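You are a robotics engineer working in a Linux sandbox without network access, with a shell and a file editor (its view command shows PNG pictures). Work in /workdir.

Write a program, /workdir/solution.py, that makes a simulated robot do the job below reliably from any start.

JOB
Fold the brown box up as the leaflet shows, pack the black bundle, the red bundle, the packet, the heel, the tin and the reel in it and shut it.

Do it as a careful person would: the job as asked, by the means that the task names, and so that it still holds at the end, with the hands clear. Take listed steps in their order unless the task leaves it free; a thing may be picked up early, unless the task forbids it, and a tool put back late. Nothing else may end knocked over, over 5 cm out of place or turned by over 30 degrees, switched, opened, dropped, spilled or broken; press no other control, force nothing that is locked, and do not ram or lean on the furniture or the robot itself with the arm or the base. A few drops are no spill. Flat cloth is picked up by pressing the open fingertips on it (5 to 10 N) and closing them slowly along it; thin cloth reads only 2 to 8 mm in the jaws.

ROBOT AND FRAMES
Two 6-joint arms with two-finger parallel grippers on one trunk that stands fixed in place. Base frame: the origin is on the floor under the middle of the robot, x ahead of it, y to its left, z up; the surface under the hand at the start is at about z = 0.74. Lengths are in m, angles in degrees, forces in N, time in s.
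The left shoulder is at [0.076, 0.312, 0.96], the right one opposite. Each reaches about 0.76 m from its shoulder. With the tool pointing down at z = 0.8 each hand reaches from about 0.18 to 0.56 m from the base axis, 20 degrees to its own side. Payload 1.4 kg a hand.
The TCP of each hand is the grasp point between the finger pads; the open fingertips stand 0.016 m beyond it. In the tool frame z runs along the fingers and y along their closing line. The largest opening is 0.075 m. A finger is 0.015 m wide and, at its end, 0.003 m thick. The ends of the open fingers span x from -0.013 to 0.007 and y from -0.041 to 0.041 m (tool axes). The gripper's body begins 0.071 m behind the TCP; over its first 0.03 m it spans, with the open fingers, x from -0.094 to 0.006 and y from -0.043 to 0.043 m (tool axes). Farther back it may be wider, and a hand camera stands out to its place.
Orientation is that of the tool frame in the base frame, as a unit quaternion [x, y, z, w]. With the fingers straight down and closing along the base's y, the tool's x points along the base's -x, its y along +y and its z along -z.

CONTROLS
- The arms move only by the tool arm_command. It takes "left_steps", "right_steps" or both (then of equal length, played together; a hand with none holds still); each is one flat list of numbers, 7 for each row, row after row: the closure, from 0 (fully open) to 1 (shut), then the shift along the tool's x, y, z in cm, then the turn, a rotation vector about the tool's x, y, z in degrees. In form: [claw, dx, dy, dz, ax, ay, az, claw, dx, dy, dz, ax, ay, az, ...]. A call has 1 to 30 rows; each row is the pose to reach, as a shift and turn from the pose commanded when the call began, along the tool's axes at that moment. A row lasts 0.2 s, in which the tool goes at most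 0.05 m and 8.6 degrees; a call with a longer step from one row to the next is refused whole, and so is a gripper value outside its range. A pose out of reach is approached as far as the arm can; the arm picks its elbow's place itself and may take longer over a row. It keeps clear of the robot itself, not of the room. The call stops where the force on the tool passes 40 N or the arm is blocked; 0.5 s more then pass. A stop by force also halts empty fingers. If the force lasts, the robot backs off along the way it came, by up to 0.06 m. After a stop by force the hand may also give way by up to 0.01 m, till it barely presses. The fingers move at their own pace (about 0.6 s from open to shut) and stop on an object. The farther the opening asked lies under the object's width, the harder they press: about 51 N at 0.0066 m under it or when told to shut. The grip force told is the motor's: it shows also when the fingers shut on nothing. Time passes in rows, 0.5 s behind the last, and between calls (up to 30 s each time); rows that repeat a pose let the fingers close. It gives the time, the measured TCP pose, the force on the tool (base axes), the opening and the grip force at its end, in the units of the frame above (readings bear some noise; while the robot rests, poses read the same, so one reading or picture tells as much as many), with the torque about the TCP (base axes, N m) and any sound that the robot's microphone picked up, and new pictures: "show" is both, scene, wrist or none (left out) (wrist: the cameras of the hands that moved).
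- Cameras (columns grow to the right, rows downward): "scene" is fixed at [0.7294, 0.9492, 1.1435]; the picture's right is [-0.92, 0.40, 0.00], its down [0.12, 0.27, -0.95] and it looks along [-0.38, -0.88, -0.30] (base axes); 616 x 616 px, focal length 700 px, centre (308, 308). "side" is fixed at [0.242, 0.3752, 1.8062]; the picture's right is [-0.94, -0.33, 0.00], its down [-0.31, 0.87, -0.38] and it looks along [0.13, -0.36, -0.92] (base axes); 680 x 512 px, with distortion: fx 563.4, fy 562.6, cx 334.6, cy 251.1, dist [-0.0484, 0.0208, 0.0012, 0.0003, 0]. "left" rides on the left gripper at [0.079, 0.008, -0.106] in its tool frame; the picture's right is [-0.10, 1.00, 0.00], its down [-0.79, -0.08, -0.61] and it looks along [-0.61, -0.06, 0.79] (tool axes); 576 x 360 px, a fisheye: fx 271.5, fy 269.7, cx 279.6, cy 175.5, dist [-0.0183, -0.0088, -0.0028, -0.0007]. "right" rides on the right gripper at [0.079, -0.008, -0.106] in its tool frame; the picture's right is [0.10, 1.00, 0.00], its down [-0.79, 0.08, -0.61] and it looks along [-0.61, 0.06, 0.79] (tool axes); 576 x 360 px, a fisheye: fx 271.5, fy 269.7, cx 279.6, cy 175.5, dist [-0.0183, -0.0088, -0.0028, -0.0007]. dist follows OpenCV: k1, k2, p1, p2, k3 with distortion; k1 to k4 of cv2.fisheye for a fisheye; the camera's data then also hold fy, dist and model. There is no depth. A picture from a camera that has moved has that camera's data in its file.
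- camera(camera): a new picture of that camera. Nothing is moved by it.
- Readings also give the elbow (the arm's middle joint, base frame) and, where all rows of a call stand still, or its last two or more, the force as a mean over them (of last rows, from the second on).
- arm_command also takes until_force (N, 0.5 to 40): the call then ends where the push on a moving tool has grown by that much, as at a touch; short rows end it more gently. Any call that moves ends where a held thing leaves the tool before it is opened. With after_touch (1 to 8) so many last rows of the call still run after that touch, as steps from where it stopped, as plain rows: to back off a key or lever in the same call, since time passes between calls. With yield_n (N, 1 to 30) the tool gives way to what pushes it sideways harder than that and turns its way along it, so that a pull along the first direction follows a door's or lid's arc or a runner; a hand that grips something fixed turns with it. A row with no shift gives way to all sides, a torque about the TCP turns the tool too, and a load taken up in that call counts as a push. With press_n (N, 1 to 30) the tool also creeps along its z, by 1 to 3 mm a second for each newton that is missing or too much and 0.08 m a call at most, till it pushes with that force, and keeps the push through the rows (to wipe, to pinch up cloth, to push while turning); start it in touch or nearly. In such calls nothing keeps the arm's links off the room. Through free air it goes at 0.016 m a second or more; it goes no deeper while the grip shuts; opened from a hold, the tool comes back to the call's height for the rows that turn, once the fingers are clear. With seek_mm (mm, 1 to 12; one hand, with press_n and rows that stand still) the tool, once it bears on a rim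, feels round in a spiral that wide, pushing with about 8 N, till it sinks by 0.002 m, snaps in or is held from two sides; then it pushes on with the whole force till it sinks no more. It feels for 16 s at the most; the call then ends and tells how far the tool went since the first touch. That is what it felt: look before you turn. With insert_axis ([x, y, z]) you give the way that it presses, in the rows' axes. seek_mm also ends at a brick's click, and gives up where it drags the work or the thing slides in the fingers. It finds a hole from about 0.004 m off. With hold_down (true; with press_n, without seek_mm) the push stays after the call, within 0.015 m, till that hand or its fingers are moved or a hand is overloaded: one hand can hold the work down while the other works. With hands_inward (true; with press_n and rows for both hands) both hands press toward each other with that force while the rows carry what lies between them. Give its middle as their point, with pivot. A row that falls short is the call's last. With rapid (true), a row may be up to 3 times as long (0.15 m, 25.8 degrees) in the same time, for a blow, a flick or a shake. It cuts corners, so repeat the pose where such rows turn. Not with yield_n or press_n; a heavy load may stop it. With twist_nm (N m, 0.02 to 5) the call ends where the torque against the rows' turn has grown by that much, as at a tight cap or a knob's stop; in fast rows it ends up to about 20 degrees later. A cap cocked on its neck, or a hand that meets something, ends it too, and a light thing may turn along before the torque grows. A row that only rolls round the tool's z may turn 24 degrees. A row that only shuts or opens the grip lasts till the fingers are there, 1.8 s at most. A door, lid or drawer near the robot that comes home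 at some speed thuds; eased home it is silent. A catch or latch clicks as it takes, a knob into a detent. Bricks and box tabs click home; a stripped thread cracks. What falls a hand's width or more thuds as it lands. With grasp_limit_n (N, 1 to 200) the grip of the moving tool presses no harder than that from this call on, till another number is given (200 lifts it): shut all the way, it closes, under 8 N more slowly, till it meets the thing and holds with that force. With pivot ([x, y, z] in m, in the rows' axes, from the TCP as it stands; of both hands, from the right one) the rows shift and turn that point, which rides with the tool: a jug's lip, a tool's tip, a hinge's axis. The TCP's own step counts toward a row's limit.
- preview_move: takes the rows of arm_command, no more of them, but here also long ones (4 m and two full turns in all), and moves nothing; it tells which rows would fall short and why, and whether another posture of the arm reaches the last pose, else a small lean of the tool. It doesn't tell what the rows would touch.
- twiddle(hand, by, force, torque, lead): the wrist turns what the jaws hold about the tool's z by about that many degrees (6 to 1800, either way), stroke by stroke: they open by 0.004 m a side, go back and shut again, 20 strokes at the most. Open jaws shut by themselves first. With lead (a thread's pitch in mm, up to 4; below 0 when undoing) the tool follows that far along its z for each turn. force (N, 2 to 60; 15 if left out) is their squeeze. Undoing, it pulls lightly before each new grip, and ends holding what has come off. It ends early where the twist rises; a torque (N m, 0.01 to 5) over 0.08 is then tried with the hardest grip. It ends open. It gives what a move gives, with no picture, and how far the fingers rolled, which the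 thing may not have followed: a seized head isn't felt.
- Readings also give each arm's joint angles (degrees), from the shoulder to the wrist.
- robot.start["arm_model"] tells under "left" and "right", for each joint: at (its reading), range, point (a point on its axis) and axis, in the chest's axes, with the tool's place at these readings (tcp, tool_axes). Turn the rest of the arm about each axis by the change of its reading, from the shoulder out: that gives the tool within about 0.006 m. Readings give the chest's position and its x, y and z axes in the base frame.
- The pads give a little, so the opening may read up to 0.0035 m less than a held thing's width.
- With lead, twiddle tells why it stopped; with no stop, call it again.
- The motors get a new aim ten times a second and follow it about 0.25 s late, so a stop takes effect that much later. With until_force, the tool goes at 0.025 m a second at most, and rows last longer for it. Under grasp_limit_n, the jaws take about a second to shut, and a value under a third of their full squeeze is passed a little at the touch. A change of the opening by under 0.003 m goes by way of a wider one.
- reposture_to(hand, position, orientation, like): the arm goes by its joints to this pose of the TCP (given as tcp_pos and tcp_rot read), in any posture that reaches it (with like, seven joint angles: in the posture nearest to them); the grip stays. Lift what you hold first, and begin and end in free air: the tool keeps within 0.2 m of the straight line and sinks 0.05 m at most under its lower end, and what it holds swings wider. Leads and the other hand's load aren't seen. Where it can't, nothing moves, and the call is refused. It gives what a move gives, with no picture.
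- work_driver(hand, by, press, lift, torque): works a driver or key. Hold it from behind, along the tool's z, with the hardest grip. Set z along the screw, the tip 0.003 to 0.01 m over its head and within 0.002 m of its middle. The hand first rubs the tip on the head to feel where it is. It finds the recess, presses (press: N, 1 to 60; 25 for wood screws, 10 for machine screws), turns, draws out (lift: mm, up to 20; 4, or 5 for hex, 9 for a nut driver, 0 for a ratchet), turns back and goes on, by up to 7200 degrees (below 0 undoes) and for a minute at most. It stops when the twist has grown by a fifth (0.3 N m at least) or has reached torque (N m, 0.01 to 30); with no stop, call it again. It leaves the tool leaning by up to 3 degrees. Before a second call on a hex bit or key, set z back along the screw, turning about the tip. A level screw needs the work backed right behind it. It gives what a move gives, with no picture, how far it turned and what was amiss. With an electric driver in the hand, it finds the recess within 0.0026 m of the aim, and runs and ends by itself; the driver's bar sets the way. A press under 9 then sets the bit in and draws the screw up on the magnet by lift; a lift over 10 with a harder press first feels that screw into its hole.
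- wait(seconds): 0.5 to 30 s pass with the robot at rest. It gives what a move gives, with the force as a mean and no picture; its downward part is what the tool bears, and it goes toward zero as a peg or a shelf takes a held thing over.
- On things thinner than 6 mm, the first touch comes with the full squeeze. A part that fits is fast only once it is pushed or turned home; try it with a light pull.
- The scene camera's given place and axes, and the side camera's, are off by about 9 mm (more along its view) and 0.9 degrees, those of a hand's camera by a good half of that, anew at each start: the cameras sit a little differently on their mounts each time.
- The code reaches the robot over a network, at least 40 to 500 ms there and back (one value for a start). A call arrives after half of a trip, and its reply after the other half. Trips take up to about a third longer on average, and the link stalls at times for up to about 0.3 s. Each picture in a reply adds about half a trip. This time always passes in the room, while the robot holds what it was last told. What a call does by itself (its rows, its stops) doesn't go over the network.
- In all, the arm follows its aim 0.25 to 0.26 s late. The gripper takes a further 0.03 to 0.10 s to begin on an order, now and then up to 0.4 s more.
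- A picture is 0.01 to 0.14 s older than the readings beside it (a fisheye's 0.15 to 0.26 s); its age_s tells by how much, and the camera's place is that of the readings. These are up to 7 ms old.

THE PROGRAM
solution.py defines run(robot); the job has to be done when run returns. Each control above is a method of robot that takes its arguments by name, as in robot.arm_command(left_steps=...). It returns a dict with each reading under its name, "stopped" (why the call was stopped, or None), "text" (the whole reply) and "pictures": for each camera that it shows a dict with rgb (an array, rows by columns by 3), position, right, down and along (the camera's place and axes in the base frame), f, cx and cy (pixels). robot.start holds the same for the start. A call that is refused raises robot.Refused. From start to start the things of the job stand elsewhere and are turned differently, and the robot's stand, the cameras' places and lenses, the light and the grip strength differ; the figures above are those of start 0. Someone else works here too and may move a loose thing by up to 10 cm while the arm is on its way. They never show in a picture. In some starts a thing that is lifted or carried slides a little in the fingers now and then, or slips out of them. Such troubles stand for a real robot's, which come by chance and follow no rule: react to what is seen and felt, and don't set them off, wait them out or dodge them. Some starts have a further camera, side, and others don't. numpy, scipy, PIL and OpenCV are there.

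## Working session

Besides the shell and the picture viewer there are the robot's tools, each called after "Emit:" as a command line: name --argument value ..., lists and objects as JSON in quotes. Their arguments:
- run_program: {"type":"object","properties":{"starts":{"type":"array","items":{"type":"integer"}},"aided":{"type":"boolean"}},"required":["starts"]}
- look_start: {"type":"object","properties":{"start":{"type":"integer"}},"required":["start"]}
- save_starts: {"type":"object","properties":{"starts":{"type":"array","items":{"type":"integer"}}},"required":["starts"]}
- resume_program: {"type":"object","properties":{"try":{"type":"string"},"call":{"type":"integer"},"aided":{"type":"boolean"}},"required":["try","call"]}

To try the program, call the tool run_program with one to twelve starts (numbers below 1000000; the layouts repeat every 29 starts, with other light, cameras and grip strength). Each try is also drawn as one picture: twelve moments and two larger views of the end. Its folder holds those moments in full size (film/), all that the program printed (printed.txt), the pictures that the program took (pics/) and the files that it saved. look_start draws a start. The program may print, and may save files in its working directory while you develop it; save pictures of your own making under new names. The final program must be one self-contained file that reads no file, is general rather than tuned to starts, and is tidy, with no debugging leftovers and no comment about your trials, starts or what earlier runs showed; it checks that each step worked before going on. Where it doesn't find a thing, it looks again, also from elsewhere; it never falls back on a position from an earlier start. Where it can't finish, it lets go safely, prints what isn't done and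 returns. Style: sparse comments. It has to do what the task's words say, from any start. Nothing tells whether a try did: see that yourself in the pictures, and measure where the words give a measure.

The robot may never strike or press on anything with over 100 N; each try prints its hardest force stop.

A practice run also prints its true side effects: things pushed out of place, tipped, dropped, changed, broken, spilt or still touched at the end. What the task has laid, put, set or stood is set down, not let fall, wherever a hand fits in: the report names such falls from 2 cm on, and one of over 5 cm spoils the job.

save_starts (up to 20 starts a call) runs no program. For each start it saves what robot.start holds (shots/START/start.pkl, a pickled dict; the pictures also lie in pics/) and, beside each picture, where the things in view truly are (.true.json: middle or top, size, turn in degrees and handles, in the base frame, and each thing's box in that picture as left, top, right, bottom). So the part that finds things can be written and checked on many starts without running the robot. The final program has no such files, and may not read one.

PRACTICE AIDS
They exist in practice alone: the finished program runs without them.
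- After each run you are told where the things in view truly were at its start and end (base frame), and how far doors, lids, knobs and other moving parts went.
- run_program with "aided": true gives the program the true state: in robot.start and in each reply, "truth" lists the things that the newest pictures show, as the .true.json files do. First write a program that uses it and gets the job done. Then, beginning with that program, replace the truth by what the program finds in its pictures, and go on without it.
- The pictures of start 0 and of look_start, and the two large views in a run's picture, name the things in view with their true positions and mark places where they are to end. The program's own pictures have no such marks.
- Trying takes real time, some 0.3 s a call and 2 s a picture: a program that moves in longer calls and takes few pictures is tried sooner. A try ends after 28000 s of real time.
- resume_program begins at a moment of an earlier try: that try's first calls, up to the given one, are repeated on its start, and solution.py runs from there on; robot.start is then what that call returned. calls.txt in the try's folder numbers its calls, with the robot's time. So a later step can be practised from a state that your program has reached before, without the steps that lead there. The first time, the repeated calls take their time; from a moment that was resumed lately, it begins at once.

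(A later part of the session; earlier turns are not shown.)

```bash
cd /workdir && cat src/d_box.py src/e_track.py src/f_things.py
```

```text
# ---- the box as hinged panels: parent, a point of the crease, its axis, outline on the flat blank

def mirrored(half):
    return half + [(x, -y) for x, y in half[::-1]]


PANELS = {
    "bottom": (None, None, None, mirrored([(-79, 106.5), (79, 106.5)])),
    "front": ("bottom", (-79, 0), Y, mirrored([(-128.2, 107), (-79, 107)])),
    "top": ("front", (-128.2, 0), Y, mirrored([(-134.8, 103), (-128.2, 103)])),
    "inner": ("top", (-134.8, 0), Y, mirrored([(-181.4, 100.4), (-134.8, 103)])),
    "back": ("bottom", (79, 0), -Y, mirrored([(79, 106.5), (128.3, 106.5)])),
    "lid": ("back", (128.3, 0), -Y, mirrored([(128.3, 102.1), (277, 102.1)])),
    "flap": ("lid", (277, 0), -Y, mirrored([(277, 97.8), (318.7, 85.3)])),
}
for _hand, _s in SIDE.items():
    for _part, _parent, _at, _axis, _outline in (
            ("side", "bottom", (0, 106.5), _s * X, [(-76, 106.5), (-76, 155.7), (76, 155.7), (76, 106.5)]),
            ("front ear", _hand + " side", (-75.7, 0), Y,
             [(-134.7, 109.3), (-134.7, 144), (-114, 153.7), (-76, 153.7), (-76, 109.3)]),
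            ("back ear", _hand + " side", (75.7, 0), -Y,
             [(76, 109.7), (76, 153.8), (112, 153.8), (131.9, 144), (131.9, 109.7)]),
            ("wing", "lid", (0, 102.1), _s * X,
             [(134, 102.1), (142, 117), (158, 131.4), (181, 143.5), (255.5, 143.5), (270, 102.1)])):
        PANELS[f"{_hand} {_part}"] = (_parent, (_at[0], _s * _at[1]), _axis, [(x, _s * y) for x, y in _outline][::_s])
HINGES = list(PANELS)[1:]
MID = 1.5                                               # half the card's thickness


def frames(angles):
    """For each panel, the motion from its place on the flat blank to its place at these fold angles."""
    out = {"bottom": np.eye(4)}
    for name in HINGES:
        parent, at, axis, _ = PANELS[name]
        out[name] = out[parent] @ about(np.array([*at, MID]), axis, angles.get(name, 0.0))
    return out


def depth_in(outline, P):
    """How far points lie inside a convex, clockwise outline."""
    O = np.array(outline, float)
    E = unit(np.roll(O, -1, 0) - O)
    return (E[:, 1] * (P[..., None, 0] - O[:, 0]) - E[:, 0] * (P[..., None, 1] - O[:, 1])).min(-1)


def finger_points():
    """The skin of the shut fingers in the tool frame."""
    out = []
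    for z in np.arange(15.0, -60, -1.5):
        flare = np.interp(-z, [-15, -9.5, 2, 22, 43, 55, 60], [-3, -8, -17, -30, -50, -75, -94])
        half = np.interp(-z, [-15, -12, 0, 12, 20, 50, 70], [2.7, 3.1, 5.3, 7.4, 10.5, 23, 25])
        out += [(x, s * half * np.interp(x, [-94, 7], [0.5, 1]), z) for x in np.linspace(7, flare, 8) for s in (1, -1)]
    return np.array(out)


FINGERS = finger_points()


# ---- seeing the box

def edge_pieces():
    """Short pieces of all cut edges and creases: panel, middle, half length along the edge, whether a crease."""
    def on_crease(name, p):
        _, at, axis, _ = PANELS[name]
        return np.linalg.norm(np.cross(p - [*at, MID], axis)) < 0.5

    out = []
    for i, (name, (parent, _, _, outline)) in enumerate(PANELS.items()):
        corners = np.c_[outline, np.full(len(outline), MID)]
        for a, b in zip(corners, np.roll(corners, -1, 0)):
            count = int(np.linalg.norm(b - a) / 15 + 0.4)
            for p in (a + (b - a) * (k + 0.5) / count for k in range(count)):
                if not any(PANELS[child][0] == name and on_crease(child, p) for child in HINGES):
                    tab = p[0] < -181 and 45 < abs(p[1]) < 75
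                    out.append((i, p - 2.9 * tab * X, (b - a) / count / 2, bool(parent) and on_crease(name, p)))
    return map(np.array, zip(*out))


def hangs_on(panel, hinge):
    return panel is not None and (panel == hinge or hangs_on(PANELS[panel][0], hinge))


PIECE_PANEL, PIECE_AT, PIECE_HALF, PIECE_CREASE = edge_pieces()
PIECE_PARENT = np.array([list(PANELS).index(panel[0] or "bottom") for panel in PANELS.values()])[PIECE_PANEL]
CARRIES = np.array([[hangs_on(panel, hinge) for hinge in HINGES] for panel in PANELS])
OFFSETS = np.arange(-12, 12.01, 0.5)


class Shape:
    """The box's panels and edges in the room."""

    def __init__(self, box, angles):
        self.frames = np.array([box @ F for F in frames(angles).values()])
        R, p = self.frames[PIECE_PANEL, :3, :3], self.frames[PIECE_PANEL, :3, 3]
        self.at, self.half = (R @ PIECE_AT[..., None])[..., 0] + p, (R @ PIECE_HALF[..., None])[..., 0]
        self.normal, self.parent_normal = R[..., 2], self.frames[PIECE_PARENT, :3, 2]
        self.pivots = np.array([apply(F, [*PANELS[n][1], MID]) for n, F in zip(HINGES, self.frames[1:])])
        self.axes = np.array([F[:3, :3] @ PANELS[n][2] for n, F in zip(HINGES, self.frames[1:])])

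    def hit(self, eye, P):
        """How far from the eye the rays through these points first meet a panel."""
        rays, first = unit(P - eye), np.full(P.shape[:-1], np.inf)
        for F, (_, _, _, outline) in zip(self.frames, PANELS.values()):
            origin, along = apply(inv(F), eye), rays @ F[:3, :3]
            far = (MID - origin[2]) / (along[..., 2] + 1e-9)
            met = (far > 0) & (depth_in(outline, origin + along * far[..., None]) > -0.5)
            first = np.where(met, np.minimum(first, far), first)
        return first

    def surface(self, step=22):
        grid = np.stack(np.meshgrid(np.arange(-176, 320, step), np.arange(-143, 150, step), MID), -1).reshape(-1, 3)
        return np.concatenate([apply(F, grid[depth_in(panel[3], grid) > 3])
                               for F, panel in zip(self.frames, PANELS.values())])


class Edges:
    """The pieces of edge that a camera should see: outline against the room, or a line between card and card."""

    def __init__(self, picture, camera, shape, among=True):
        eye = camera[:3, 3]
        view = shape.at - eye
        across = unit(np.cross(view, shape.half))
        beside = np.stack([0 * across, 4.5 * across, -4.5 * across])
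        hit = shape.hit(eye, shape.at + beside)
        plus, minus = np.isfinite(hit[1:])
        px = picture.project(shape.at, camera)
        keep = among & (hit[0] > np.linalg.norm(view, axis=1) - 2.5) & (plus | minus) & picture.inside(px)
        keep &= np.linalg.norm(np.cross(unit(view), unit(shape.half)), axis=1) > 0.15
        self.picture, self.index, self.outline = picture, np.flatnonzero(keep), (plus != minus)[keep]
        outward = np.cross(shape.normal, shape.half)
        across = (across * np.where(np.where(plus == minus, (across * outward).sum(1) < 0, plus), -1, 1)[:, None])[keep]
        view, normal, parent, crease = view[keep], shape.normal[keep], shape.parent_normal[keep], PIECE_CREASE[keep]
        thick = MID * np.where(crease, 1, np.abs((normal * across).sum(1)))
        facing, parent_facing = (-np.sign((n * view).sum(1, keepdims=True)) for n in (normal, parent))
        cut_shows = ~crease & ((outward[keep] * view).sum(1) < 0)
        corner = np.where(crease[:, None], 1.2 * unit(normal + parent) * np.where(facing == parent_facing, facing, -1),
                          normal * facing * ~cut_shows[:, None])
        self.at = shape.at[keep] + np.where(self.outline[:, None], across * thick[:, None], MID * corner)
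        thick = np.where(self.outline, 0, np.where(crease, 1.2, thick * cut_shows))
        self.px = picture.project(self.at[:, None] + shape.half[keep, None] * np.linspace(-0.7, 0.7, 4)[:, None], camera)
        along = unit(self.px[:, -1] - self.px[:, 0])
        normal = np.c_[along[:, 1], -along[:, 0]]
        moved = picture.project(self.at[:, None] + np.r_[np.eye(3) * 0.1, np.zeros((1, 3))], camera)
        slope = ((moved[:, :3] - moved[:, 3:]) * normal[:, None]).sum(-1) / 0.1
        self.scale = np.abs((slope * across).sum(1))
        sign = np.sign((slope * across).sum(1))[:, None]
        self.normal, self.slope, self.width = normal * sign, slope * sign, thick * self.scale

    def profile(self, image, offsets):
        px = self.px[:, :, None] + self.normal[:, None, None] * offsets[:, None, :, None]
        return sample(image, px).mean(1)

    def score(self, offsets):
        """From 0 to 1, how much each piece looks like its edge when shifted across by these pixels."""
        picture = self.picture
        span = np.maximum(self.width + 1.1, offsets[:, 1] - offsets[:, 0])[:, None]
        inner, outer = (self.profile(picture.card, offsets + s * (span + 1.5)) for s in (-1, 1))
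        near, far = (self.profile(picture.card, offsets + s * span) for s in (-1, 1))
        a, b, c = (self.profile(picture.light, offsets + s * span) for s in (-1, 0, 1))
        outline = np.clip(near - far, 0, 1) * ramp(inner, 0.3, 0.7) * ramp(outer, 0.7, 0.3)
        contrast = np.abs(a - c) + 2 * np.maximum(np.minimum(a, c) - b, 0)
        line = contrast / (contrast + 0.15) * ramp(np.where(a > c, inner, outer), 0.3, 0.7)
        line *= np.where(PIECE_CREASE[self.index, None], 1, ramp(inner, 0.4, 0.8))
        return np.where(self.outline[:, None], outline, line) * (self.profile(picture.free, offsets) > 0.9)


class Sighting:
    """Fits the box's pose, its fold angles and a small error of each camera's pose to pictures."""

    def __init__(self, pictures, box, angles, box_sigma, angle_sigma, camera_sigma):
        self.pictures, self.start = pictures, (box, np.array([angles[n] for n in HINGES]))
        self.sigma = np.r_[box_sigma, [angle_sigma[n] for n in HINGES], np.tile(camera_sigma, len(pictures))]
        self.set(np.zeros(len(self.sigma)))

    def set(self, x):
        self.x = x
        self.box = self.start[0] @ nudge(x[:6])
        self.angles = dict(zip(HINGES, self.start[1] + x[6:20]))
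        self.cameras = [pose(p.tip) @ nudge(e) @ pose(-p.tip) @ p.T for p, e in zip(self.pictures, x[20:].reshape(-1, 6))]
        self.shape = Shape(self.box, self.angles)

    def edges(self, among=True):
        return [Edges(p, camera, self.shape, among) for p, camera in zip(self.pictures, self.cameras)]

    def jacobian(self, i, edges):
        g, P, R = edges.slope, edges.at, self.start[0][:3, :3]
        J = np.zeros((len(g), len(self.x)))
        J[:, :6] = np.c_[g @ R, np.radians(np.cross(P - self.box[:3, 3], g)) @ R]
        swing = np.cross(self.shape.axes, P[:, None] - self.shape.pivots)
        J[:, 6:20] = np.radians((swing * g[:, None]).sum(-1)) * CARRIES[PIECE_PANEL[edges.index]]
        J[:, 20 + 6 * i:26 + 6 * i] = -np.c_[g, np.radians(np.cross(P - self.pictures[i].tip, g))]
        return J

    def refine(self, rounds=12, spread=None):
        """Matches edges within a window that narrows as the fit gets surer."""
        prior = np.diag(1 / self.sigma ** 2)
        window = np.diag(self.sigma ** 2) if spread is None else spread
        for _ in range(rounds):
            H, b, matched, expected = prior.copy(), -prior @ self.x, 0, 0
            for i, edges in enumerate(self.edges()):
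                if not len(edges.index):
                    continue
                J = self.jacobian(i, edges)
                noise = np.where(edges.outline, 0.35 + 0.3 * edges.scale, 0.5 + 0.9 * edges.scale)
                doubt = np.sqrt(np.minimum(((J @ window) * J).sum(1), 900) + noise ** 2)
                offsets = OFFSETS * np.maximum(doubt / 4.5, 0.4)[:, None]
                near = np.exp(-0.5 * (offsets / doubt[:, None]) ** 2)
                weight = edges.score(offsets) ** 3 * near + 1e-9
                total = weight.sum(1)
                shift = (weight * offsets).sum(1) / total
                spreading = (weight * (offsets - shift[:, None]) ** 2).sum(1) / total
                sure = weight.max(1) / (weight.max(1) + np.where(edges.outline, 0.03, 0.02))
                w = sure / (noise ** 2 + 0.5 * spreading + 0.15 * doubt ** 2) * np.clip(1 - spreading / doubt ** 2, 0.1, 1)
                H += J.T @ (J * w[:, None])
                b += J.T @ (w * shift)
                clear = edges.outline & (sample(edges.picture.free, edges.px).min(1) > 0.9)
                matched, expected = matched + (sure[clear] > 0.6).sum(), expected + clear.sum()
            self.covariance = np.linalg.inv(H)
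            self.set(self.x + self.covariance @ b)
            window = 0.4 * window + 0.6 * self.covariance
        self.matched, self.share = matched, matched / max(expected, 1)
        self.doubt = dict(zip(HINGES, np.sqrt(np.diag(self.covariance))[6:20]))
        return self

    def scan(self, hinge, values):
        """Jumps to the angle at which the hinge's panels match best, if the fit has settled at another."""
        k, scores = HINGES.index(hinge), []
        among = CARRIES[PIECE_PANEL, k] & ~(PIECE_CREASE & (PIECE_PANEL == k + 1))
        for value in values:
            shape, total = Shape(self.box, {**self.angles, hinge: value}), 0
            for edges in (Edges(p, camera, shape, among) for p, camera in zip(self.pictures, self.cameras)):
                if len(edges.index):
                    score = edges.score(np.outer(0.5 + edges.scale, [-1, 0, 1])).max(1)
                    total += ((score - 0.35) * (sample(edges.picture.free, edges.px).min(1) > 0.9)).sum()
            scores.append(total - 0.6 * np.log1p(((value - self.start[1][k]) / self.sigma[6 + k]) ** 2))
        best = values[np.argmax(scores)]
        if abs(best - self.angles[hinge]) > 4:
            self.start[1][k], self.x[6 + k] = best, 0
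            self.set(self.x)
            self.refine(5, self.covariance + np.diag(np.eye(len(self.x))[6 + k] * 9))


def search_box(pictures, box, angles, reach, turn):
    """The place on the table near `box` at which most of the box's surface falls on card in the pictures."""
    points = Shape(pose(0 * Z, rot(Z, -heading(box[:3, 0])) @ box[:3, :3]), angles).surface()
    votes = [cv2.blur(np.where(p.light > np.log(60), 2 * p.card - 1, p.card) * p.free, (5, 5)) for p in pictures]
    random = np.random.default_rng(0)
    middle, spread = np.array([*box[:2, 3], heading(box[:3, 0])]), np.array([reach, reach, turn], float) / 2
    for count in (900, 300, 300, 200, 200, 200):
        tries = middle + spread * random.normal(size=(count, 3))
        P = np.array([apply(pose([x, y, box[2, 3]], rot(Z, yaw)), points) for x, y, yaw in tries])
        score = sum(sample(vote, p.project(P)).sum(1) for p, vote in zip(pictures, votes))
        best = tries[np.argsort(-score)[:12]]
        middle, spread = best.mean(0), 1.3 * best.std(0) + 0.1 * spread
    return pose([*middle[:2], box[2, 3]], rot(Z, middle[2] - heading(box[:3, 0])) @ box[:3, :3])


def calibrate(hands, sightings, box):
    """Fits the arms' errors and the blank's place to the camera poses measured against the blank."""
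    n = len(Arm.SIGMA)
    views = [(s.pictures[0], inv(s.box) @ s.cameras[0] @ inv(hands[s.pictures[0].hand].mount),
              np.linalg.inv(np.linalg.cholesky(3 * s.covariance[20:, 20:] + np.diag(np.repeat([1.2, 0.4], 3) ** 2))))
             for s in sightings]

    def place(x):
        return box @ pose([x[-3], x[-2], 0], rot(Z, x[-1]))

    def residual(x):
        for i, hand in enumerate(hands.values()):
            hand.arm.set_error(x[i * n:(i + 1) * n])
        out, B = [], place(x)
        for picture, seen, weight in views:
            T, S = hands[picture.hand].arm.real(picture.q, picture.way), B @ seen
            turn = np.degrees(cv2.Rodrigues(T[:3, :3] @ S[:3, :3].T)[0].ravel())
            out.append(weight @ np.r_[apply(T, TIP) - apply(S, TIP), turn])
        return np.concatenate(out)

    x = np.zeros(2 * n + 3)
    for scale in (10, 3, 1.5, 1.5):
        x = robust_step(residual, x, np.r_[Arm.SIGMA, Arm.SIGMA, 30, 30, 5], scale)
    return place(x), np.abs(residual(x)).reshape(-1, 6).max(1)


# ---- seeing the things to pack

def oblong(length, width):
    return np.array([(1, 1), (1, -1), (-1, -1), (-1, 1)]) * [length / 2, width / 2]


def arc(radius, first=0, last=340):
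    a = np.radians(np.arange(first, last + 1, 20))
    return radius * np.c_[np.cos(a), np.sin(a)]


def coloured(picture, hue, spread, least):
    stray = np.abs(wrap(picture.hue - hue))
    return ramp(stray, spread + 3, spread - 3) * ramp(picture.saturation, 0.85 * least, 1.15 * least)


class Thing:
    """A thing's look: hue, its spread and the least saturation; the outline and heights of the coloured part; a white
    patch on top; the turn after which it looks the same. It is gripped across its y, where it is `width` wide."""

    def __init__(self, name, colour, outline, heights, width, period, patch=None):
        self.name, self.colour, self.width, self.period, self.height = name, colour, width, period, heights[-1]
        outline = between(np.r_[outline, outline[:1]], max(1, 24 // len(outline)))
        self.body = np.array([(*p, z) for p in outline for z in heights[:2]])
        self.patch = None if patch is None else np.array([(*p, self.height) for p in patch])
        self.radius = np.linalg.norm(outline, axis=1).max()

    def mask(self, picture):
        """From 0 to 1, how much each pixel has this thing's colour."""
        if self.colour:
            return coloured(picture, *self.colour)
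        around = np.percentile(picture.light[::4, ::4][picture.free[::4, ::4] > 0], 75)
        return ramp(around - picture.light, 0.7, 1.0) * ramp(picture.saturation, 0.3, 0.22)

    def drawn(self, picture, T, corner, size):
        """The pixels of a window that the coloured part covers when the thing stands at T."""
        image = np.zeros((2 * size[1], 2 * size[0]), np.uint8)
        for points, value in ((self.body, 255), (self.patch, 0)):
            if points is not None:
                px = 2 * (picture.project(apply(T, points)) - corner) + 0.5
                cv2.fillConvexPoly(image, cv2.convexHull(np.int32(px * 16)), value, cv2.LINE_8, 4)
        return cv2.resize(image, tuple(size), interpolation=cv2.INTER_AREA) / np.float32(255)

    def fit(self, picture, mask, strips, place, level):
        """Slides and turns the thing over its colour: its pose, how well the two overlap, how many pixels show."""
        reach = picture.project(np.c_[arc(self.radius + 35) + place, np.full(18, level + self.height / 2)])
        corner = np.maximum(reach.min(0), 0).astype(int)
        size = np.minimum(reach.max(0), mask.shape[::-1]).astype(int) - corner
        if size.min() < 6:
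            return None, 0, 0
        window = np.s_[corner[1]:corner[1] + size[1], corner[0]:corner[0] + size[0]]
        free = picture.free[window]
        colour = np.maximum(mask[window], strips[window]) * free
        vote = 2.4 * colour - free

        def standing(v):
            return pose([*v[:2], level], rot(Z, v[2]))

        def score(v):
            return (self.drawn(picture, standing(v), corner, size) * vote).sum()

        best, view = [], unit(place - picture.T[:2, 3])
        for yaw in np.arange(0, max(self.period, 1), 45):
            v = max((np.array([*place + ahead * view, yaw]) for ahead in range(0, 19, 3)), key=score)
            now = score(v)
            for step in (8, 4, 2, 1, 0.5):
                moves = step * np.diag([1, 1, 57 / self.radius])[:3 if self.period else 2]
                for _ in range(6):
                    value, move = max(((score(v + m), m) for m in (*moves, *-moves)), key=lambda pair: pair[0])
                    if value <= now:
                        break
                    now, v = value, v + move
                if best and step == 4 and now < 0.8 * max(best)[0]:
                    break
            best.append((now, *v))
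        T = standing(max(best)[1:])
        drawn = self.drawn(picture, T, corner, size)
        near = cv2.dilate(drawn, np.ones((int(size.min() / 5) | 1,) * 2))
        shown = (drawn * free).sum()
        overlap = (drawn * colour).sum() / (shown + ((near - drawn) * colour).sum() + 1)
        if "bundle" in self.name:
            overlap *= ramp(min((drawn * part[window]).sum() for part in (mask, strips * (1 - mask))) / (shown + 1), 0, 0.06)
        return T, overlap, shown * ramp(shown / (drawn.sum() + 1), 0.3, 1)

    def find(self, picture, allowed, level=TABLE):
        """Where the thing may be in a picture: pose, overlap and pixels for each blob of its colour and size."""
        mask = self.mask(picture)
        strips = coloured(picture, *PINK) * ramp(picture.saturation, 0.45, 0.35) * ("bundle" in self.name)
        blobs = cv2.morphologyEx(np.uint8(np.maximum(mask, strips) * picture.free > 0.5), cv2.MORPH_CLOSE, np.ones((7, 7)))
        count, labels, stats, middles = cv2.connectedComponentsWithStats(blobs)
        own, pink = (np.bincount(labels.ravel(), part.ravel()) / (stats[:, 4] + 1) for part in (mask, strips))
        likely = (np.arange(count) > 0) & (own > 0.2) & (pink >= 0.03 * ("bundle" in self.name))
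        out = []
        for area, middle in zip(stats[likely, 4], middles[likely]):
            p = picture.on_level(middle, level + 0.7 * self.height)
            usual = (self.radius * picture.f[0] / np.linalg.norm(p - picture.T[:3, 3])) ** 2
            if area > 30 and 0.1 < area / usual < 7 and allowed(p):
                out.append(self.fit(picture, mask, strips, p[:2], level))
        return [found for found in out if found[1] > 0.3]


TABLE_HALF = 320
PINK = (-12, 20, 0.12)
BUNDLE = mirrored([(-51, 10), (33, 16.5), (53, 16.5)])
THINGS = {thing.name: thing for thing in (
    Thing("black bundle", None, BUNDLE, (1, 19), 31.5, 360),
    Thing("red bundle", (8, 25, 0.45), BUNDLE, (1, 19), 31.5, 360),
    Thing("packet", (-148, 28, 0.25), oblong(58, 40), (0, 22), 40, 180, oblong(47, 27)),
    Thing("heel", (-50, 14, 0.44), np.r_[arc(25, 90, 270) - [1, 0], [(26, -24), (26, 24)]], (0, 22), 48, 360),
    Thing("tin", (-78, 14, 0.55), arc(24), (12, 20), 46, 0),
    Thing("reel", (137, 28, 0.35), arc(16), (2, 28, 30), 33, 0, arc(17.5)))}


def find_thing(thing, pictures, allowed, least=0.5):
    """The pose that most of the pictures agree on, or None."""
    found = [f for picture in pictures for f in thing.find(picture, allowed) if f[1] > least and f[2] > 20]
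    weights = np.array([overlap ** 4 * np.sqrt(pixels) for _, overlap, pixels in found])
    places = np.array([T[:3, 3] for T, _, _ in found])
    support = [weights[np.linalg.norm(places - p, axis=1) < 25].sum() + w for p, w in zip(places, weights)]
    return found[np.argmax(support)][0] if found else None


def table_middle(pictures, near):
    """The y of the table's middle, from its two sides."""
    ys = np.arange(-160, 161, 4.0) + near
    grid = np.stack(np.meshgrid(np.arange(280, 440, 8), np.arange(8, 45, 6), TABLE), -1).reshape(-1, 3)
    total = np.zeros(len(ys))
    for picture in pictures:
        bright = np.percentile(picture.light[picture.free > 0], 80)
        plain = np.float32(ramp(picture.light - bright, -0.9, -0.4) * ramp(picture.saturation, 0.16, 0.08))
        for side in (1, -1):
            inner, outer = (picture.project(grid * [1, s * side, 1] + np.outer(ys + side * TABLE_HALF, Y)[:, None])
                            for s in (-1, 1))
            shown = sample(picture.free, inner) * sample(picture.free, outer)
            total += ((sample(plain, inner) - sample(plain, outer)) * shown).sum(1)
    return ys[total.argmax()]
```

```bash
cd /workdir && cat src/g_moves.py
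```

```text
# ---- looking and moving

# Fingertip places over the table with their leans, for the survey and for measuring the arms' errors.
WATCH = (335, 240, 250, 6, 24, 110)
SURVEY = [(300, 230, 255, 8, 0, 180), (470, 290, 225, 10, 0, 90), (310, 270, 250, 8, 0, 90), WATCH]
SEARCH = [(330, 130, 240, 10, 0, 150), (470, 200, 215, 25, 0, 180), (280, 340, 240, 0, 0, 130)]
TOUR = [(300, 200, 100, 0, 0, 150), (330, 80, 85, 0, 0, 180), (350, 25, 85, 15, 25, 180), (460, 40, 90, 15, 22, 180),
        (360, 130, 95, 10, 45, 180), (430, 130, 90, 22, 0, 180), (455, 110, 90, -4, 5, 160), (490, 220, 90, 0, 0, 110),
        (450, 50, 150, -8, 32, 110), (400, -30, 100, 28, 15, 90), (390, 75, 85, 0, 0, 90), (290, 10, 100, 0, 25, 90),
        (290, 70, 90, 8, -12, 80), (270, 140, 110, 0, 40, 95), WATCH]
CAMERA_SIGMA = np.repeat([2.5, 0.6], 3)


class Worker:
    def __init__(self, robot):
        self.rig = Rig(robot)
        self.hands = self.rig.hands
        self.box, self.white = None, {}
        self.angles, self.doubt = dict.fromkeys(HINGES, 0.0), dict.fromkeys(HINGES, 0.4)
        self.offset = dict.fromkeys(HANDS, np.eye(4))

    def picture(self, hand):
        picture = self.rig.picture(hand)
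        if self.white:
            picture.develop(self.white[hand], self.hands[hand].mount)
        return picture

    def survey(self, poses=SURVEY, hands=HANDS):
        pictures = []
        for place in poses:
            self.rig.move(**{h: [Step(self.over_table(h, *place), 75, pace=40, swing=True), Step()] for h in hands})
            pictures += map(self.picture, hands)
        return pictures

    def calibrate(self):
        """Measures the cameras' mounts and colours and the arms' errors, with the flat blank as the gauge."""
        def sight(pictures, box):
            return Sighting(pictures, box, self.angles, [0.01] * 6, self.doubt, np.repeat([15, 3], 3)).refine()

        pictures = self.survey()
        for name, hand in self.hands.items():
            own = [p for p in pictures if p.hand == name]
            self.white[name], hand.mount = find_white(own), fit_mount(own, hand.mount)
            for picture in own:
                self.rig.locate(picture).develop(self.white[name], hand.mount)
        for _ in range(3):
            box = search_box(pictures, on_table(400, 0), self.angles, 200, 60)
            tours = [self.survey(TOUR, [hand]) for hand in HANDS]
            sightings = [sight([p], box) for p in pictures + tours[0] + tours[1]]
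            good = [s for s in sightings if s.matched > 20 and s.share > 0.85]
            if min(sum(s.pictures[0].hand == hand for s in good) for hand in HANDS) >= 8:
                self.box, misses = calibrate(self.hands, good, box)
                if np.mean(misses > 4) < 0.08:
                    pictures = [self.rig.locate(p) for p in pictures]
                    self.look()
                    if apart(self.box, flat(box))[0] < 40:
                        return pictures
            for hand in self.hands.values():
                hand.arm.set_error(0 * hand.arm.error)
            pictures = self.survey()
        raise Failed("the flat blank was not found")

    def expect(self, doubt, angles):
        self.angles.update(angles)
        self.doubt.update(dict.fromkeys(angles, doubt))

    def look(self, *hands, near=False, tipped=False, scan=()):
        """Updates the box's pose and folds; `near` also keeps what the pictures show of each arm's error."""
        pictures = [self.picture(hand) for hand in hands or HANDS]

        def sight(box, sigma):
            seen = Sighting(pictures, box, self.angles, sigma, self.doubt, CAMERA_SIGMA).refine()
            for hinge in scan:
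                seen.scan(hinge, np.arange(-4, 126, 3.0))
            return seen

        seen = sight(self.box, [8, 8, 5, 3, 3, 4]) if tipped else sight(flat(self.box), [6, 6, 0.3, 0.2, 0.2, 2])
        if seen.share < 0.7 and not tipped:
            wide = sight(search_box(pictures, flat(self.box), self.angles, 120, 30), [10, 10, 0.3, 0.2, 0.2, 4])
            if wide.share > seen.share + 0.15 and wide.matched > seen.matched:
                seen = wide
        self.box, self.angles = seen.box, seen.angles
        self.doubt = {n: min(self.doubt[n], 2 + 1.5 * seen.doubt[n]) for n in HINGES}
        self.offset = dict.fromkeys(HANDS, np.eye(4))
        if near:
            self.offset.update({p.hand: p.T @ inv(camera) for p, camera in zip(pictures, seen.cameras)})
        return seen

    def frame(self, hand):
        return self.offset[hand] @ self.box

    def at(self, hand, tip, z=-Z, x=-X, point=TIP, frame=None):
        m = MIRROR[hand]
        return (self.frame(hand) if frame is None else frame) @ tool(m * tip, m * z, m * x, m * point)

    def over_table(self, hand, x, y, z, *angles):
        return self.at(hand, [x, y, z], *lean(*angles), frame=on_table(0, 0))

    def way(self, hand, v):
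        return self.frame(hand)[:3, :3] @ (MIRROR[hand] * v)

    def where(self, hand, point=TIP):
        return MIRROR[hand] * apply(inv(self.frame(hand)) @ self.hands[hand].T, MIRROR[hand] * point)

    def go(self, hand, *steps, squeeze=None):
        self.rig.move(squeeze, **{hand: steps})

    def attempt(self, hand, *steps, squeeze=None):
        try:
            self.go(hand, *steps, squeeze=squeeze)
        except Stopped:
            return False
        return True

    def eased(self, hand, T):
        """T with the fingers tipped away from the arm's foot as far as its reach demands."""
        arm, tip = self.hands[hand].arm, apply(T, TIP)
        for deg in range(0, 61, 4):
            M = about(tip, np.cross(tip - arm.points[0], Z), deg) @ T
            q, room = arm.solve(M)
            if room > -np.inf and q[2] > 32 and q[3] < arm.high[3] - 4:
                return M
        return T

    def travel(self, hand, T, gap=None, height=110.0, pace=15.0):
        """Up, across and down to T."""
        A = self.hands[hand].goal
        top = max(TABLE + height, min(A[2, 3], T[2, 3]))
        up, over = (self.eased(hand, pose(Z * max(0, top - M[2, 3])) @ M) for M in (A, T))
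        self.go(hand, Step(up, pace=20), Step(over, gap, pace=40, swing=True), Step(T, pace=pace))

    def park(self, *hands):
        for hand in hands or HANDS:
            H, T = self.hands[hand], self.over_table(hand, *WATCH)
            if apart(H.goal, T)[0] > 15:
                up = self.eased(hand, pose(Z * max(0, TABLE + 170 - H.goal[2, 3])) @ H.goal)
                self.go(hand, Step(up, pace=20), Step(T, pace=40, swing=True), Step(gap=75, rows=2))

    def wait(self, seconds):
        for part in range(seconds, 0, -30):
            self.rig.call("wait", seconds=min(part, 30))

    def hold(self, hand, x, y, force, inward):
        """Pins the bottom to the table."""
        leaning = lean(np.interp(x, [0, 100], [10, 15]), inward)
        self.travel(hand, self.at(hand, [x, y, 25], *leaning), 0)
        self.go(hand, Step(self.at(hand, [x, y, -3], *leaning), pace=6))
        self.go(hand, Step(pose(-2 * Z) @ self.hands[hand].T, push=-force * Z, rows=3))

    def let_up(self, hand, by=25):
        self.go(hand, Step(rows=2), Step(self.eased(hand, pose(by * Z) @ self.hands[hand].goal), pace=10))

    def let_go(self, hand, gap=30, by=55):
        H = self.hands[hand]
        if H.push.any():
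            self.attempt(hand, Step(H.T, rows=3))
        self.attempt(hand, Step(None, gap, rows=3))
        self.go(hand, Step(H.goal @ pose(-by * Z), pace=14))

    def against(self, hand, panel, angles, spot, z, x, away=0.0):
        """The pose in which the shut fingers touch a panel's outer face, their tip over this spot of the blank."""
        F, m = frames({**self.angles, **angles})[panel], MIRROR[hand]
        T = tool(apply(F, m * [*spot, 0]), m * z, m * x)
        P = apply(inv(F) @ T, FINGERS)
        depth = P[depth_in(PANELS[panel][3], P) > 0, 2].max()
        return self.frame(hand) @ pose(-(depth + away) * F[:3, 2]) @ T, self.frame(hand)[:3, :3] @ F[:3, 2]

    def grip_on(self, hand, panel, angles, spot, into, flat_side):
        """The pose for gripping a panel at a spot of the blank, the fingers pointing along `into` on it."""
        F, m = frames({**self.angles, **angles})[panel], MIRROR[hand]
        return self.frame(hand) @ F @ tool(m * [*spot, MID], m * [*into, 0], m * [*flat_side, 0])

    def push_over(self, hand, panel, spot, leaning, end, force, back, dwell=0, also=lambda a: {}):
        """Pushes a panel round its crease, leaning on it as hard as it takes, and follows it as it springs back."""
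        H, first, steps = self.hands[hand], self.angles[panel], []

        def at(a, away=0.0):
            return self.against(hand, panel, {panel: a, **also(a)}, spot, *leaning(a), away)

        for a in np.linspace(first, end, int((end - first) / 8) + 2):
            T, normal = at(a)
            steps.append(Step(T, push=normal * force * min(1, (a - first) / 20), pace=6))
        self.go(hand, *steps)
        most = 2.5 * force
        for _ in range(6):
            self.go(hand, Step(T, push=normal * force, pace=5, rows=2))
            short = (apply(T, TIP) - H.tip) @ normal
            if short < 1.5 or force >= most:
                break
            force = min(most, force + 0.8 * short / H.give(normal))
        self.wait(dwell)
        self.go(hand, *[Step(at(a, 3)[0], pace=6) for a in np.linspace(end, end - back, 7)[1:]])
```

```bash
cd /workdir && cat src/h_fold.py
```

```text
# ---- folding

SIDE_LEANS = leans((90, 10, 45, 180), (135, 10, 25, 180))
EAR_LEANS = {"front": leans((0, -13, 44, 95), (25, -5, 40, 92), (45, 6, 34, 90), (90, 12, 10, 80), (150, 8, -12, 80)),
             "back": leans((0, 0, 28, 180), (90, -6, 5, 180), (150, -3, -10, 160))}
SIDE_FOLD = {"left": 147, "right": 138}
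EAR_FOLDS = {"front": ((-122, 128), 146), "back": ((122, 128), 158)}
EARS = {"front": 76, "back": 85}                        # flatter ears jam their wall
ROLL_LEAN = lean(0, 25, 90)
EDGE_GRIPS = {"wing": ((244, 128), (-0.6, -1), (-1, 0)), "flap": ((301, 36), (-1, -0.6), (0, 1))}


class Folder(Worker):
    """Card springs back by some 40 %, so every crease is folded well past the angle at which it is to rest."""
    home = grip = None

    def pinch_ear(self, hand):
        """Tries to grip the flat back ear across its width, one finger in the slit beside it."""
        H, gap = self.hands[hand], 58

        def spot(z):
            return self.at(hand, [96, 103, z], *lean(25, 0.5), TIP - Y * gap / 2)

        self.travel(hand, spot(16), gap, height=20 if apart(H.goal, spot(16))[0] < 60 else 110)
        self.look(hand, near=True)
        self.go(hand, Step(spot(8), gap, pace=4))
        self.look(hand, near=True)
        self.attempt(hand, Step(spot(0), pace=3), Step(spot(0), push=-8 * Z, rows=2))
        for opening, rows in ((53, 1), (49, 1), (45.7, 1), (42.5, 3), (39, 1)):
            self.attempt(hand, Step(None, opening, push=-8 * Z, rows=rows))
        if H.gap > 41.3:
            self.attempt(hand, Step(None, 30, push=-6 * Z, rows=2), Step(pose(Z) @ H.T, rows=2))
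        return H.gap > 41

    def side_up(self, hand):
        H, name, other = self.hands[hand], hand + " side", OTHER[hand]
        self.hold(other, 0, 65, 18, 25)
        self.look(near=True)
        for _ in range(8):
            if self.angles[name] > 10:
                break
            if self.pinch_ear(hand):
                crease = apply(self.frame(hand), MIRROR[hand] * [0, 106.5, MID])
                path = [about(crease, SIDE[hand] * self.box[:3, 0], a) @ H.T for a in (8, 16, 24, 32, 40, 48, 30)]
                self.attempt(hand, *[Step(T, pace=4) for T in path])
                self.let_go(hand, 52, 30)
                self.expect(12, {name: 15})
                self.look(near=True)
            else:
                self.let_up(hand, 14)
        else:
            raise Failed("the side wall stayed flat")
        T = self.against(hand, name, {}, (10, 147), *SIDE_LEANS(self.angles[name]), 4)[0]
        self.travel(hand, pose(self.way(hand, [0, 22, 3])) @ T, 0, height=70)
        self.go(hand, Step(T, pace=6))
        self.push_over(hand, name, (10, 142), SIDE_LEANS, SIDE_FOLD[hand], 7, 60, 20)
        self.expect(10, {name: 84})
        self.expect(10, {f"{hand} {which} ear": -5 for which in EARS})
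        self.let_up(hand, 50)
        self.park(hand)
        self.let_up(other)

    def ear_in(self, hand, which):
        name, wall, leaning = f"{hand} {which} ear", hand + " side", EAR_LEANS[which]
        spot, end = EAR_FOLDS[which]
        dwell = 15 if which == "back" or self.angles[name] > 30 else 0
        T = self.against(hand, name, {}, spot, *leaning(self.angles[name]), 16)[0]
        self.travel(hand, pose(self.way(hand, rot(X, self.angles[wall]) @ Y * 40)) @ T, 0, height=80)
        self.look(near=True)
        side = self.angles[wall]
        self.go(hand, Step(self.against(hand, name, {}, spot, *leaning(self.angles[name]), 16)[0], pace=10))
        self.push_over(hand, name, spot, leaning, end, 1.3, 55, dwell,
                       lambda a: {wall: min(87, side + np.interp(a, [0, 10, 40, 90, 150], [0, 18, 18, 4, -3]))})
        self.expect(14, {name: 0.56 * end})
        self.expect(7, {wall: side - 4})
        self.let_up(hand, 45)

    def ears_out(self, hand):
        """The ears of one side that are still in the way of their wall."""
        return [w for w, least in EARS.items() if self.angles[f"{hand} {w} ear"] < least and self.angles[w] < 20]

    def ears_in(self, hand):
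        self.hold(OTHER[hand], 112, 42, 15, 22)
        for which in self.ears_out(hand):
            self.ear_in(hand, which)
        self.park(hand)
        self.let_up(OTHER[hand], 60)

    def take_wall(self, hand):
        """Grips a side wall deep down and stands it upright."""
        H, name = self.hands[hand], hand + " side"

        def at(least=0.0):
            return self.grip_on(hand, name, {name: max(least, self.angles[name])}, (26, 121), (0.14, -1), (-1, 0))

        self.travel(hand, at() @ pose(-50 * Z), 30, height=125)
        self.look(near=True)
        self.go(hand, Step(at(), pace=8), Step(at(), 0, rows=4))
        self.check_grip(hand, 1, 5)
        self.go(hand, Step(at(86), pace=6))
        self.grip = inv(self.box) @ H.goal
        self.expect(4, {name: 86})

    def check_grip(self, hand, least, most):
        if not least < self.hands[hand].gap < most:
            raise Failed(f"the {hand} hand missed its grip")

    def raise_front(self, hand):
        """Lifts the nose of the box for the hand to grip the front strip, and lowers it while the strip is held up."""
        other, y = OTHER[hand], 10

        def held(lift, back, front, bend, force):
            self.box = self.home @ about(318.7 * X, Y, lift) @ about(79 * X, Y, back)
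            T = self.grip_on(hand, "inner", dict(front=front, top=bend / 2, inner=bend / 2), (-157, y), (1, -0.47), (0, 1))
            push = rot(Y, lift + back + front) @ Z * force
            return Step(T, push=push, pace=12), Step(self.box @ self.grip, push=-push - Z * force, pace=12)

        def under(back, front, force, away=0.0):
            self.box = self.home @ about(79 * X, Y, back)
            T, normal = self.against(hand, "inner", dict(front=front, top=0, inner=0), (-160, y),
                                     rot(Y, -back) @ lean(6, 25)[0], Y, away)
            return Step(T, push=normal * force, pace=8), Step(self.box @ self.grip, push=-Z * 2.5 * force, pace=8)

        def both(at, keys):
            self.rig.move(**dict(zip((hand, other), zip(*(at(*key) for key in keys)))))

        self.offset[hand] = np.eye(4)
        if self.angles["front"] < 35:
            self.go(other, held(0, 5, 0, 0, 0)[1], held(14, 10, 0, 0, 0)[1])
            straight, T = (held(14, 10, self.angles["front"], bend, 0)[0].T for bend in (0, 20))
            self.travel(hand, pose(-40 * straight[:3, 2]) @ T, 66, height=215, pace=14)
            self.go(hand, Step(T, pace=12), Step(T, 0, rows=5))
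            self.check_grip(hand, 1, 5)
            both(held, between([(14, 10, 0, 20, 0), (10, 11, 22, 18, 3), (0, 13, 66, 12, 3), (0, 12, 92, 10, 3)], 4))
            both(held, [(0, 14, 60, 4, 0)])
            self.let_go(hand, 30, 40)
            self.go(hand, Step(under(14, 46, 0, 9)[0].T @ pose(-45 * Z), 0, pace=15))
        else:
            self.go(other, under(14, 0, 0)[1])
            self.travel(hand, under(14, self.angles["front"], 0, 9)[0].T @ pose(-45 * Z), 0, height=160)
        self.go(hand, Step(under(14, max(46, self.angles["front"]), 0, 9)[0].T, pace=10))
        both(under, np.linspace((14, max(52, self.angles["front"]), 1), (0, 78, 3), 4))
        self.expect(6, dict(front=74, top=3, inner=3))

    def pin_wall(self, hand):
        """Stands the gripped wall upright and presses it on the table."""
        turn = about(apply(self.box, MIRROR[hand] * [0, 106.5, MID]), SIDE[hand] * self.box[:3, 0], 4)
        self.go(hand, Step(turn @ self.hands[hand].goal, pace=5), Step(None, push=-22 * Z, rows=3))

    def roll_front(self, hand, y=15):
        """Rolls the inner wall over the ears with the far finger; the near one backs the front wall at the end."""
        H = self.hands[hand]

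        def spot(total):
            top = min(86, total * 0.8)
            F = frames(dict(front=90, top=top, inner=total - top))["inner"]
            P = apply(F, [-134.8 - np.interp(total, [0, 40, 90, 130, 180], [39, 40, 41, 38, 34]), y, 0])
            return P - X * np.interp(total, [0, 15, 90, 130], [5, 3, 1.5, 0]), F[:3, 2]

        def step(total, force, slack, rows):
            P, normal = spot(total)
            gap = max(0, (45 if total < 90 else P[0] + 80.5) + slack)
            push = self.way(hand, normal * force * [1 if total < 90 else 0.3, 1, 1])
            return Step(self.at(hand, P, *ROLL_LEAN, TIP + Y * gap / 2), gap, push, pace=6, rows=rows)

        for a in np.linspace(self.angles["front"], 90, 3)[1:]:
            T, normal = self.against(hand, "inner", dict(front=a), (-166, y), *ROLL_LEAN)
            self.go(hand, Step(T, push=normal * 3, pace=6))
        total = self.angles["top"] + self.angles["inner"]
        self.go(hand, step(total, 3, 10, 6))
        self.expect(3, dict(front=90))
        self.expect(40, dict(top=50, inner=10))
        path, force, stuck = np.array([spot(t)[0] for t in range(181)]), 5.0, 0
        for _ in range(45):
            aim = min(total + 20, 140)
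            self.go(hand, step(aim, force, np.interp(aim, [110, 140], [10, 3]), 2))
            total = np.linalg.norm((path - self.where(hand, TIP + Y * H.gap / 2))[:, ::2], axis=1).argmin()
            force, stuck = np.clip(force + (aim - total - 4) * 0.15, 3, 16), stuck + (force == 16)
            if total > 130:
                break
            if stuck > 2:                               # let an ear that was swung inward spring back
                self.go(hand, step(total, 1, 10, 2), step(70, 1, 10, 4), step(70, 1, 10, 4))
                total, force, stuck = 75, 6.0, 0
        else:
            raise Failed("the inner wall does not pass the ears")
        for total in (150, 165, 180):
            self.attempt(hand, step(total, force, -1, 3))
        self.attempt(hand, Step(None, 3, rows=2))
        self.expect(4, dict(top=80, inner=100))
        self.expect(3, {f"{h} side": 89 for h in HANDS} | {f"{h} front ear": 90 for h in HANDS})

    def latch_front(self, hand, y=15):
        """Squeezes the double wall and wipes it downward, so that the tabs sink into the bottom."""
        for _ in range(4):
            T = self.at(hand, [self.where(hand)[0], y, 22], *ROLL_LEAN)
            self.attempt(hand, Step(T, self.hands[hand].gap + 4, pace=6), Step(None, 0, rows=6), squeeze=200)
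            self.check_grip(hand, 5, 25)
            for force in (12, 18, 24, 28):
                if self.rig.clicks < 2:
                    self.attempt(hand, Step(None, 0, push=-force * Z, rows=3), squeeze=10)
            self.attempt(hand, Step(None, 15, rows=3), squeeze=200)
            if self.rig.clicks >= 2:
                break

    def front_up(self):
        self.take_wall("right")
        self.raise_front("left")
        self.pin_wall("right")
        self.look(near=True, scan=["front"])
        if self.angles["front"] < 55:
            raise Failed("the front wall did not rise")
        self.roll_front("left")
        self.latch_front("left")
        self.attempt("left", Step(None, 24, rows=2))
        self.go("left", Step(self.at("left", [-76, 15, 80], *ROLL_LEAN), pace=12))
        self.let_go("right")

    def take_front(self, hand):
        """Grips the front wall, leaning out of the other hand's way."""
        def at(z):
            return self.at(hand, [-75.7, 80, z], *lean(0, 44, 90))

        self.travel(hand, at(71), 40, height=90)
        self.look(near=True)
        self.go(hand, Step(at(71), pace=10), Step(at(26), pace=10), Step(at(26), 0, rows=4))
        self.check_grip(hand, 6, 13)
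        self.look(near=True)
        self.grip = inv(self.frame(hand)) @ self.hands[hand].T

    def placed(self, hand, x=0.0, y=0.0, yaw=0.0):
        return on_table(self.home[0, 3] + x, 0.3 * self.home[1, 3] + SIDE[hand] * y, SIDE[hand] * yaw)

    def loading(self, hand):
        """Where the box stands while this hand packs it: with its lid swung to the other side."""
        return self.placed("left", *{"left": (-5, -15, -25), "right": (45, 0, 28)}[hand])

    def shift_box(self, hand, target):
        """Slides the box by the hand that grips it."""
        T = target @ self.grip
        self.go(hand, Step(self.hands[hand].T, rows=2), Step(T, pace=7), Step(T, push=-4 * Z, rows=2))
        self.box = target

    def edge_pose(self, hand, panel, back, lid, fold):
        return self.grip_on(hand, panel, {"back": back, "lid": lid, panel: fold}, *EDGE_GRIPS[panel.split()[-1]])

    def take_edge(self, hand, panel, height, tipped=False):
        """Grips a wing or the flap, with the jaws turned a little the way it is to fold."""
        def at(away):
            now = self.angles["back"], self.angles["lid"]
            straight, T = (self.edge_pose(hand, panel, *now, self.angles[panel] + a) for a in (0, 28))
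            return pose(-away * straight[:3, 2]) @ T

        self.travel(hand, at(40), 70, height=height)
        self.look(near=True, tipped=tipped)
        self.go(hand, Step(at(40), pace=10), Step(at(0), pace=10), Step(at(0), 0, rows=5))
        self.check_grip(hand, 1, 5)
        self.expect(40, {panel: self.angles[panel] + 28})

    def carry(self, hand, panel, *keys):
        """Leads a gripped panel through rows of: box x, y and yaw, back wall, lid, fold. The other hand leads the box."""
        B = inv(self.placed(hand)) @ self.box
        now = B[0, 3], SIDE[hand] * B[1, 3], SIDE[hand] * heading(B[:3, 0]), *map(self.angles.get, ("back", "lid", panel))
        steps, holds = [], []
        for a, b in zip((now, *keys), keys):
            for key in between([a, b], int(np.abs(np.subtract(b, a)).max() / 8) + 1):
                self.box = self.placed(hand, *key[:3])
                steps.append(Step(self.edge_pose(hand, panel, *key[3:]), pace=16))
                holds.append(Step(self.box @ self.grip, push=-4 * Z, pace=16))
        self.rig.move(**{hand: steps, OTHER[hand]: holds})

    def back_up(self, hand):
        """The other hand tips the box for this one to take its wing, and lowers it while the lid is drawn upright."""
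        other, first, wing = OTHER[hand], flat(self.box), hand + " wing"

        def at(yaw, tip, start=self.placed(hand)):
            turn = about(apply(start, -79 * X), Z, SIDE[hand] * yaw)
            return pose([yaw / 3, 0, min(tip / 2, 6)]) @ turn @ start @ about(-79 * X, Y, -tip)

        self.go(other, *[Step(at(34 * (t - 0.3) / 0.7, 30 * t, blend(first, self.placed(hand), t)) @ self.grip, pace=14)
                         for t in (0.3, 0.65, 1)])
        self.box = at(34, 30)
        self.expect(2.5, {n: self.angles[n] for n in ("back", "lid", "flap")})
        self.take_edge(hand, wing, 150, tipped=True)
        off, steps, holds = self.box @ inv(at(34, 30)), [], []
        for t, back, lid, force in zip((0.2, 0.4, 0.6, 0.8, 1, 1, 1, 1), (14, 28, 42, 56, 70, 85, 98, 108),
                                       (-2, -4, -6, -8, -10, -13, -16, -18), (1.3, 2, 2.4, 2.7, 3, 4, 5, 5.5)):
            B = at(34 - 14 * back / 108, 30 * (1 - t))
            self.box = blend(off @ B, B, t)
            push = self.box[:3, :3] @ rot(Y, -back) @ Z * force
            steps.append(Step(self.edge_pose(hand, wing, back, lid, 28), push=push, pace=16))
            holds.append(Step(B @ self.grip, push=-push / 2 - 14 * t * t * Z, pace=16))
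        self.rig.move(**{hand: steps, other: holds})
        self.rig.move(**{hand: [Step(self.edge_pose(hand, wing, 60, 0, 28), pace=16)],
                         other: [Step(B @ self.grip, push=-5 * Z)]})
        self.expect(25, dict(back=60, lid=0))

    def wing_in(self, hand):
        other, wing, first = OTHER[hand], hand + " wing", self.angles["back"] < 20
        self.take_front(other)
        if first:
            self.back_up(hand)
        else:
            self.shift_box(other, self.placed(hand, -5, 0, 12))
            self.take_edge(hand, wing, 170)
        self.carry(hand, wing, (5, 0, 0, 45, 62 if first else 45, max(50, self.angles[wing])), (30, 10, -18, 45, 45, 120),
                   (45, 20, -30, 45, 52, 166), (25, 10, -18, 42, 36, 120), (5, 0, -5, 40, 32, 90))
        self.let_go(hand, 40)
        self.expect(8, {"back": 35, "lid": 18, wing: 87})
        self.park(hand)
        self.shift_box(other, self.placed(hand))
        self.let_go(other, 40)

    def flap_in(self):
        self.take_front("right")
        self.shift_box("right", self.placed("left", -40, 0, 36))
        self.take_edge("left", "flap", 200)
        self.carry("left", "flap", (-10, 0, 15, 20, 8, 140), (-5, 0, 15, 34, 16, 74))
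        self.let_go("left", 40)
        self.expect(8, dict(back=27, lid=18, flap=70))
        self.park("left")
        self.shift_box("right", self.loading("left"))
        self.let_go("right", 40)
```

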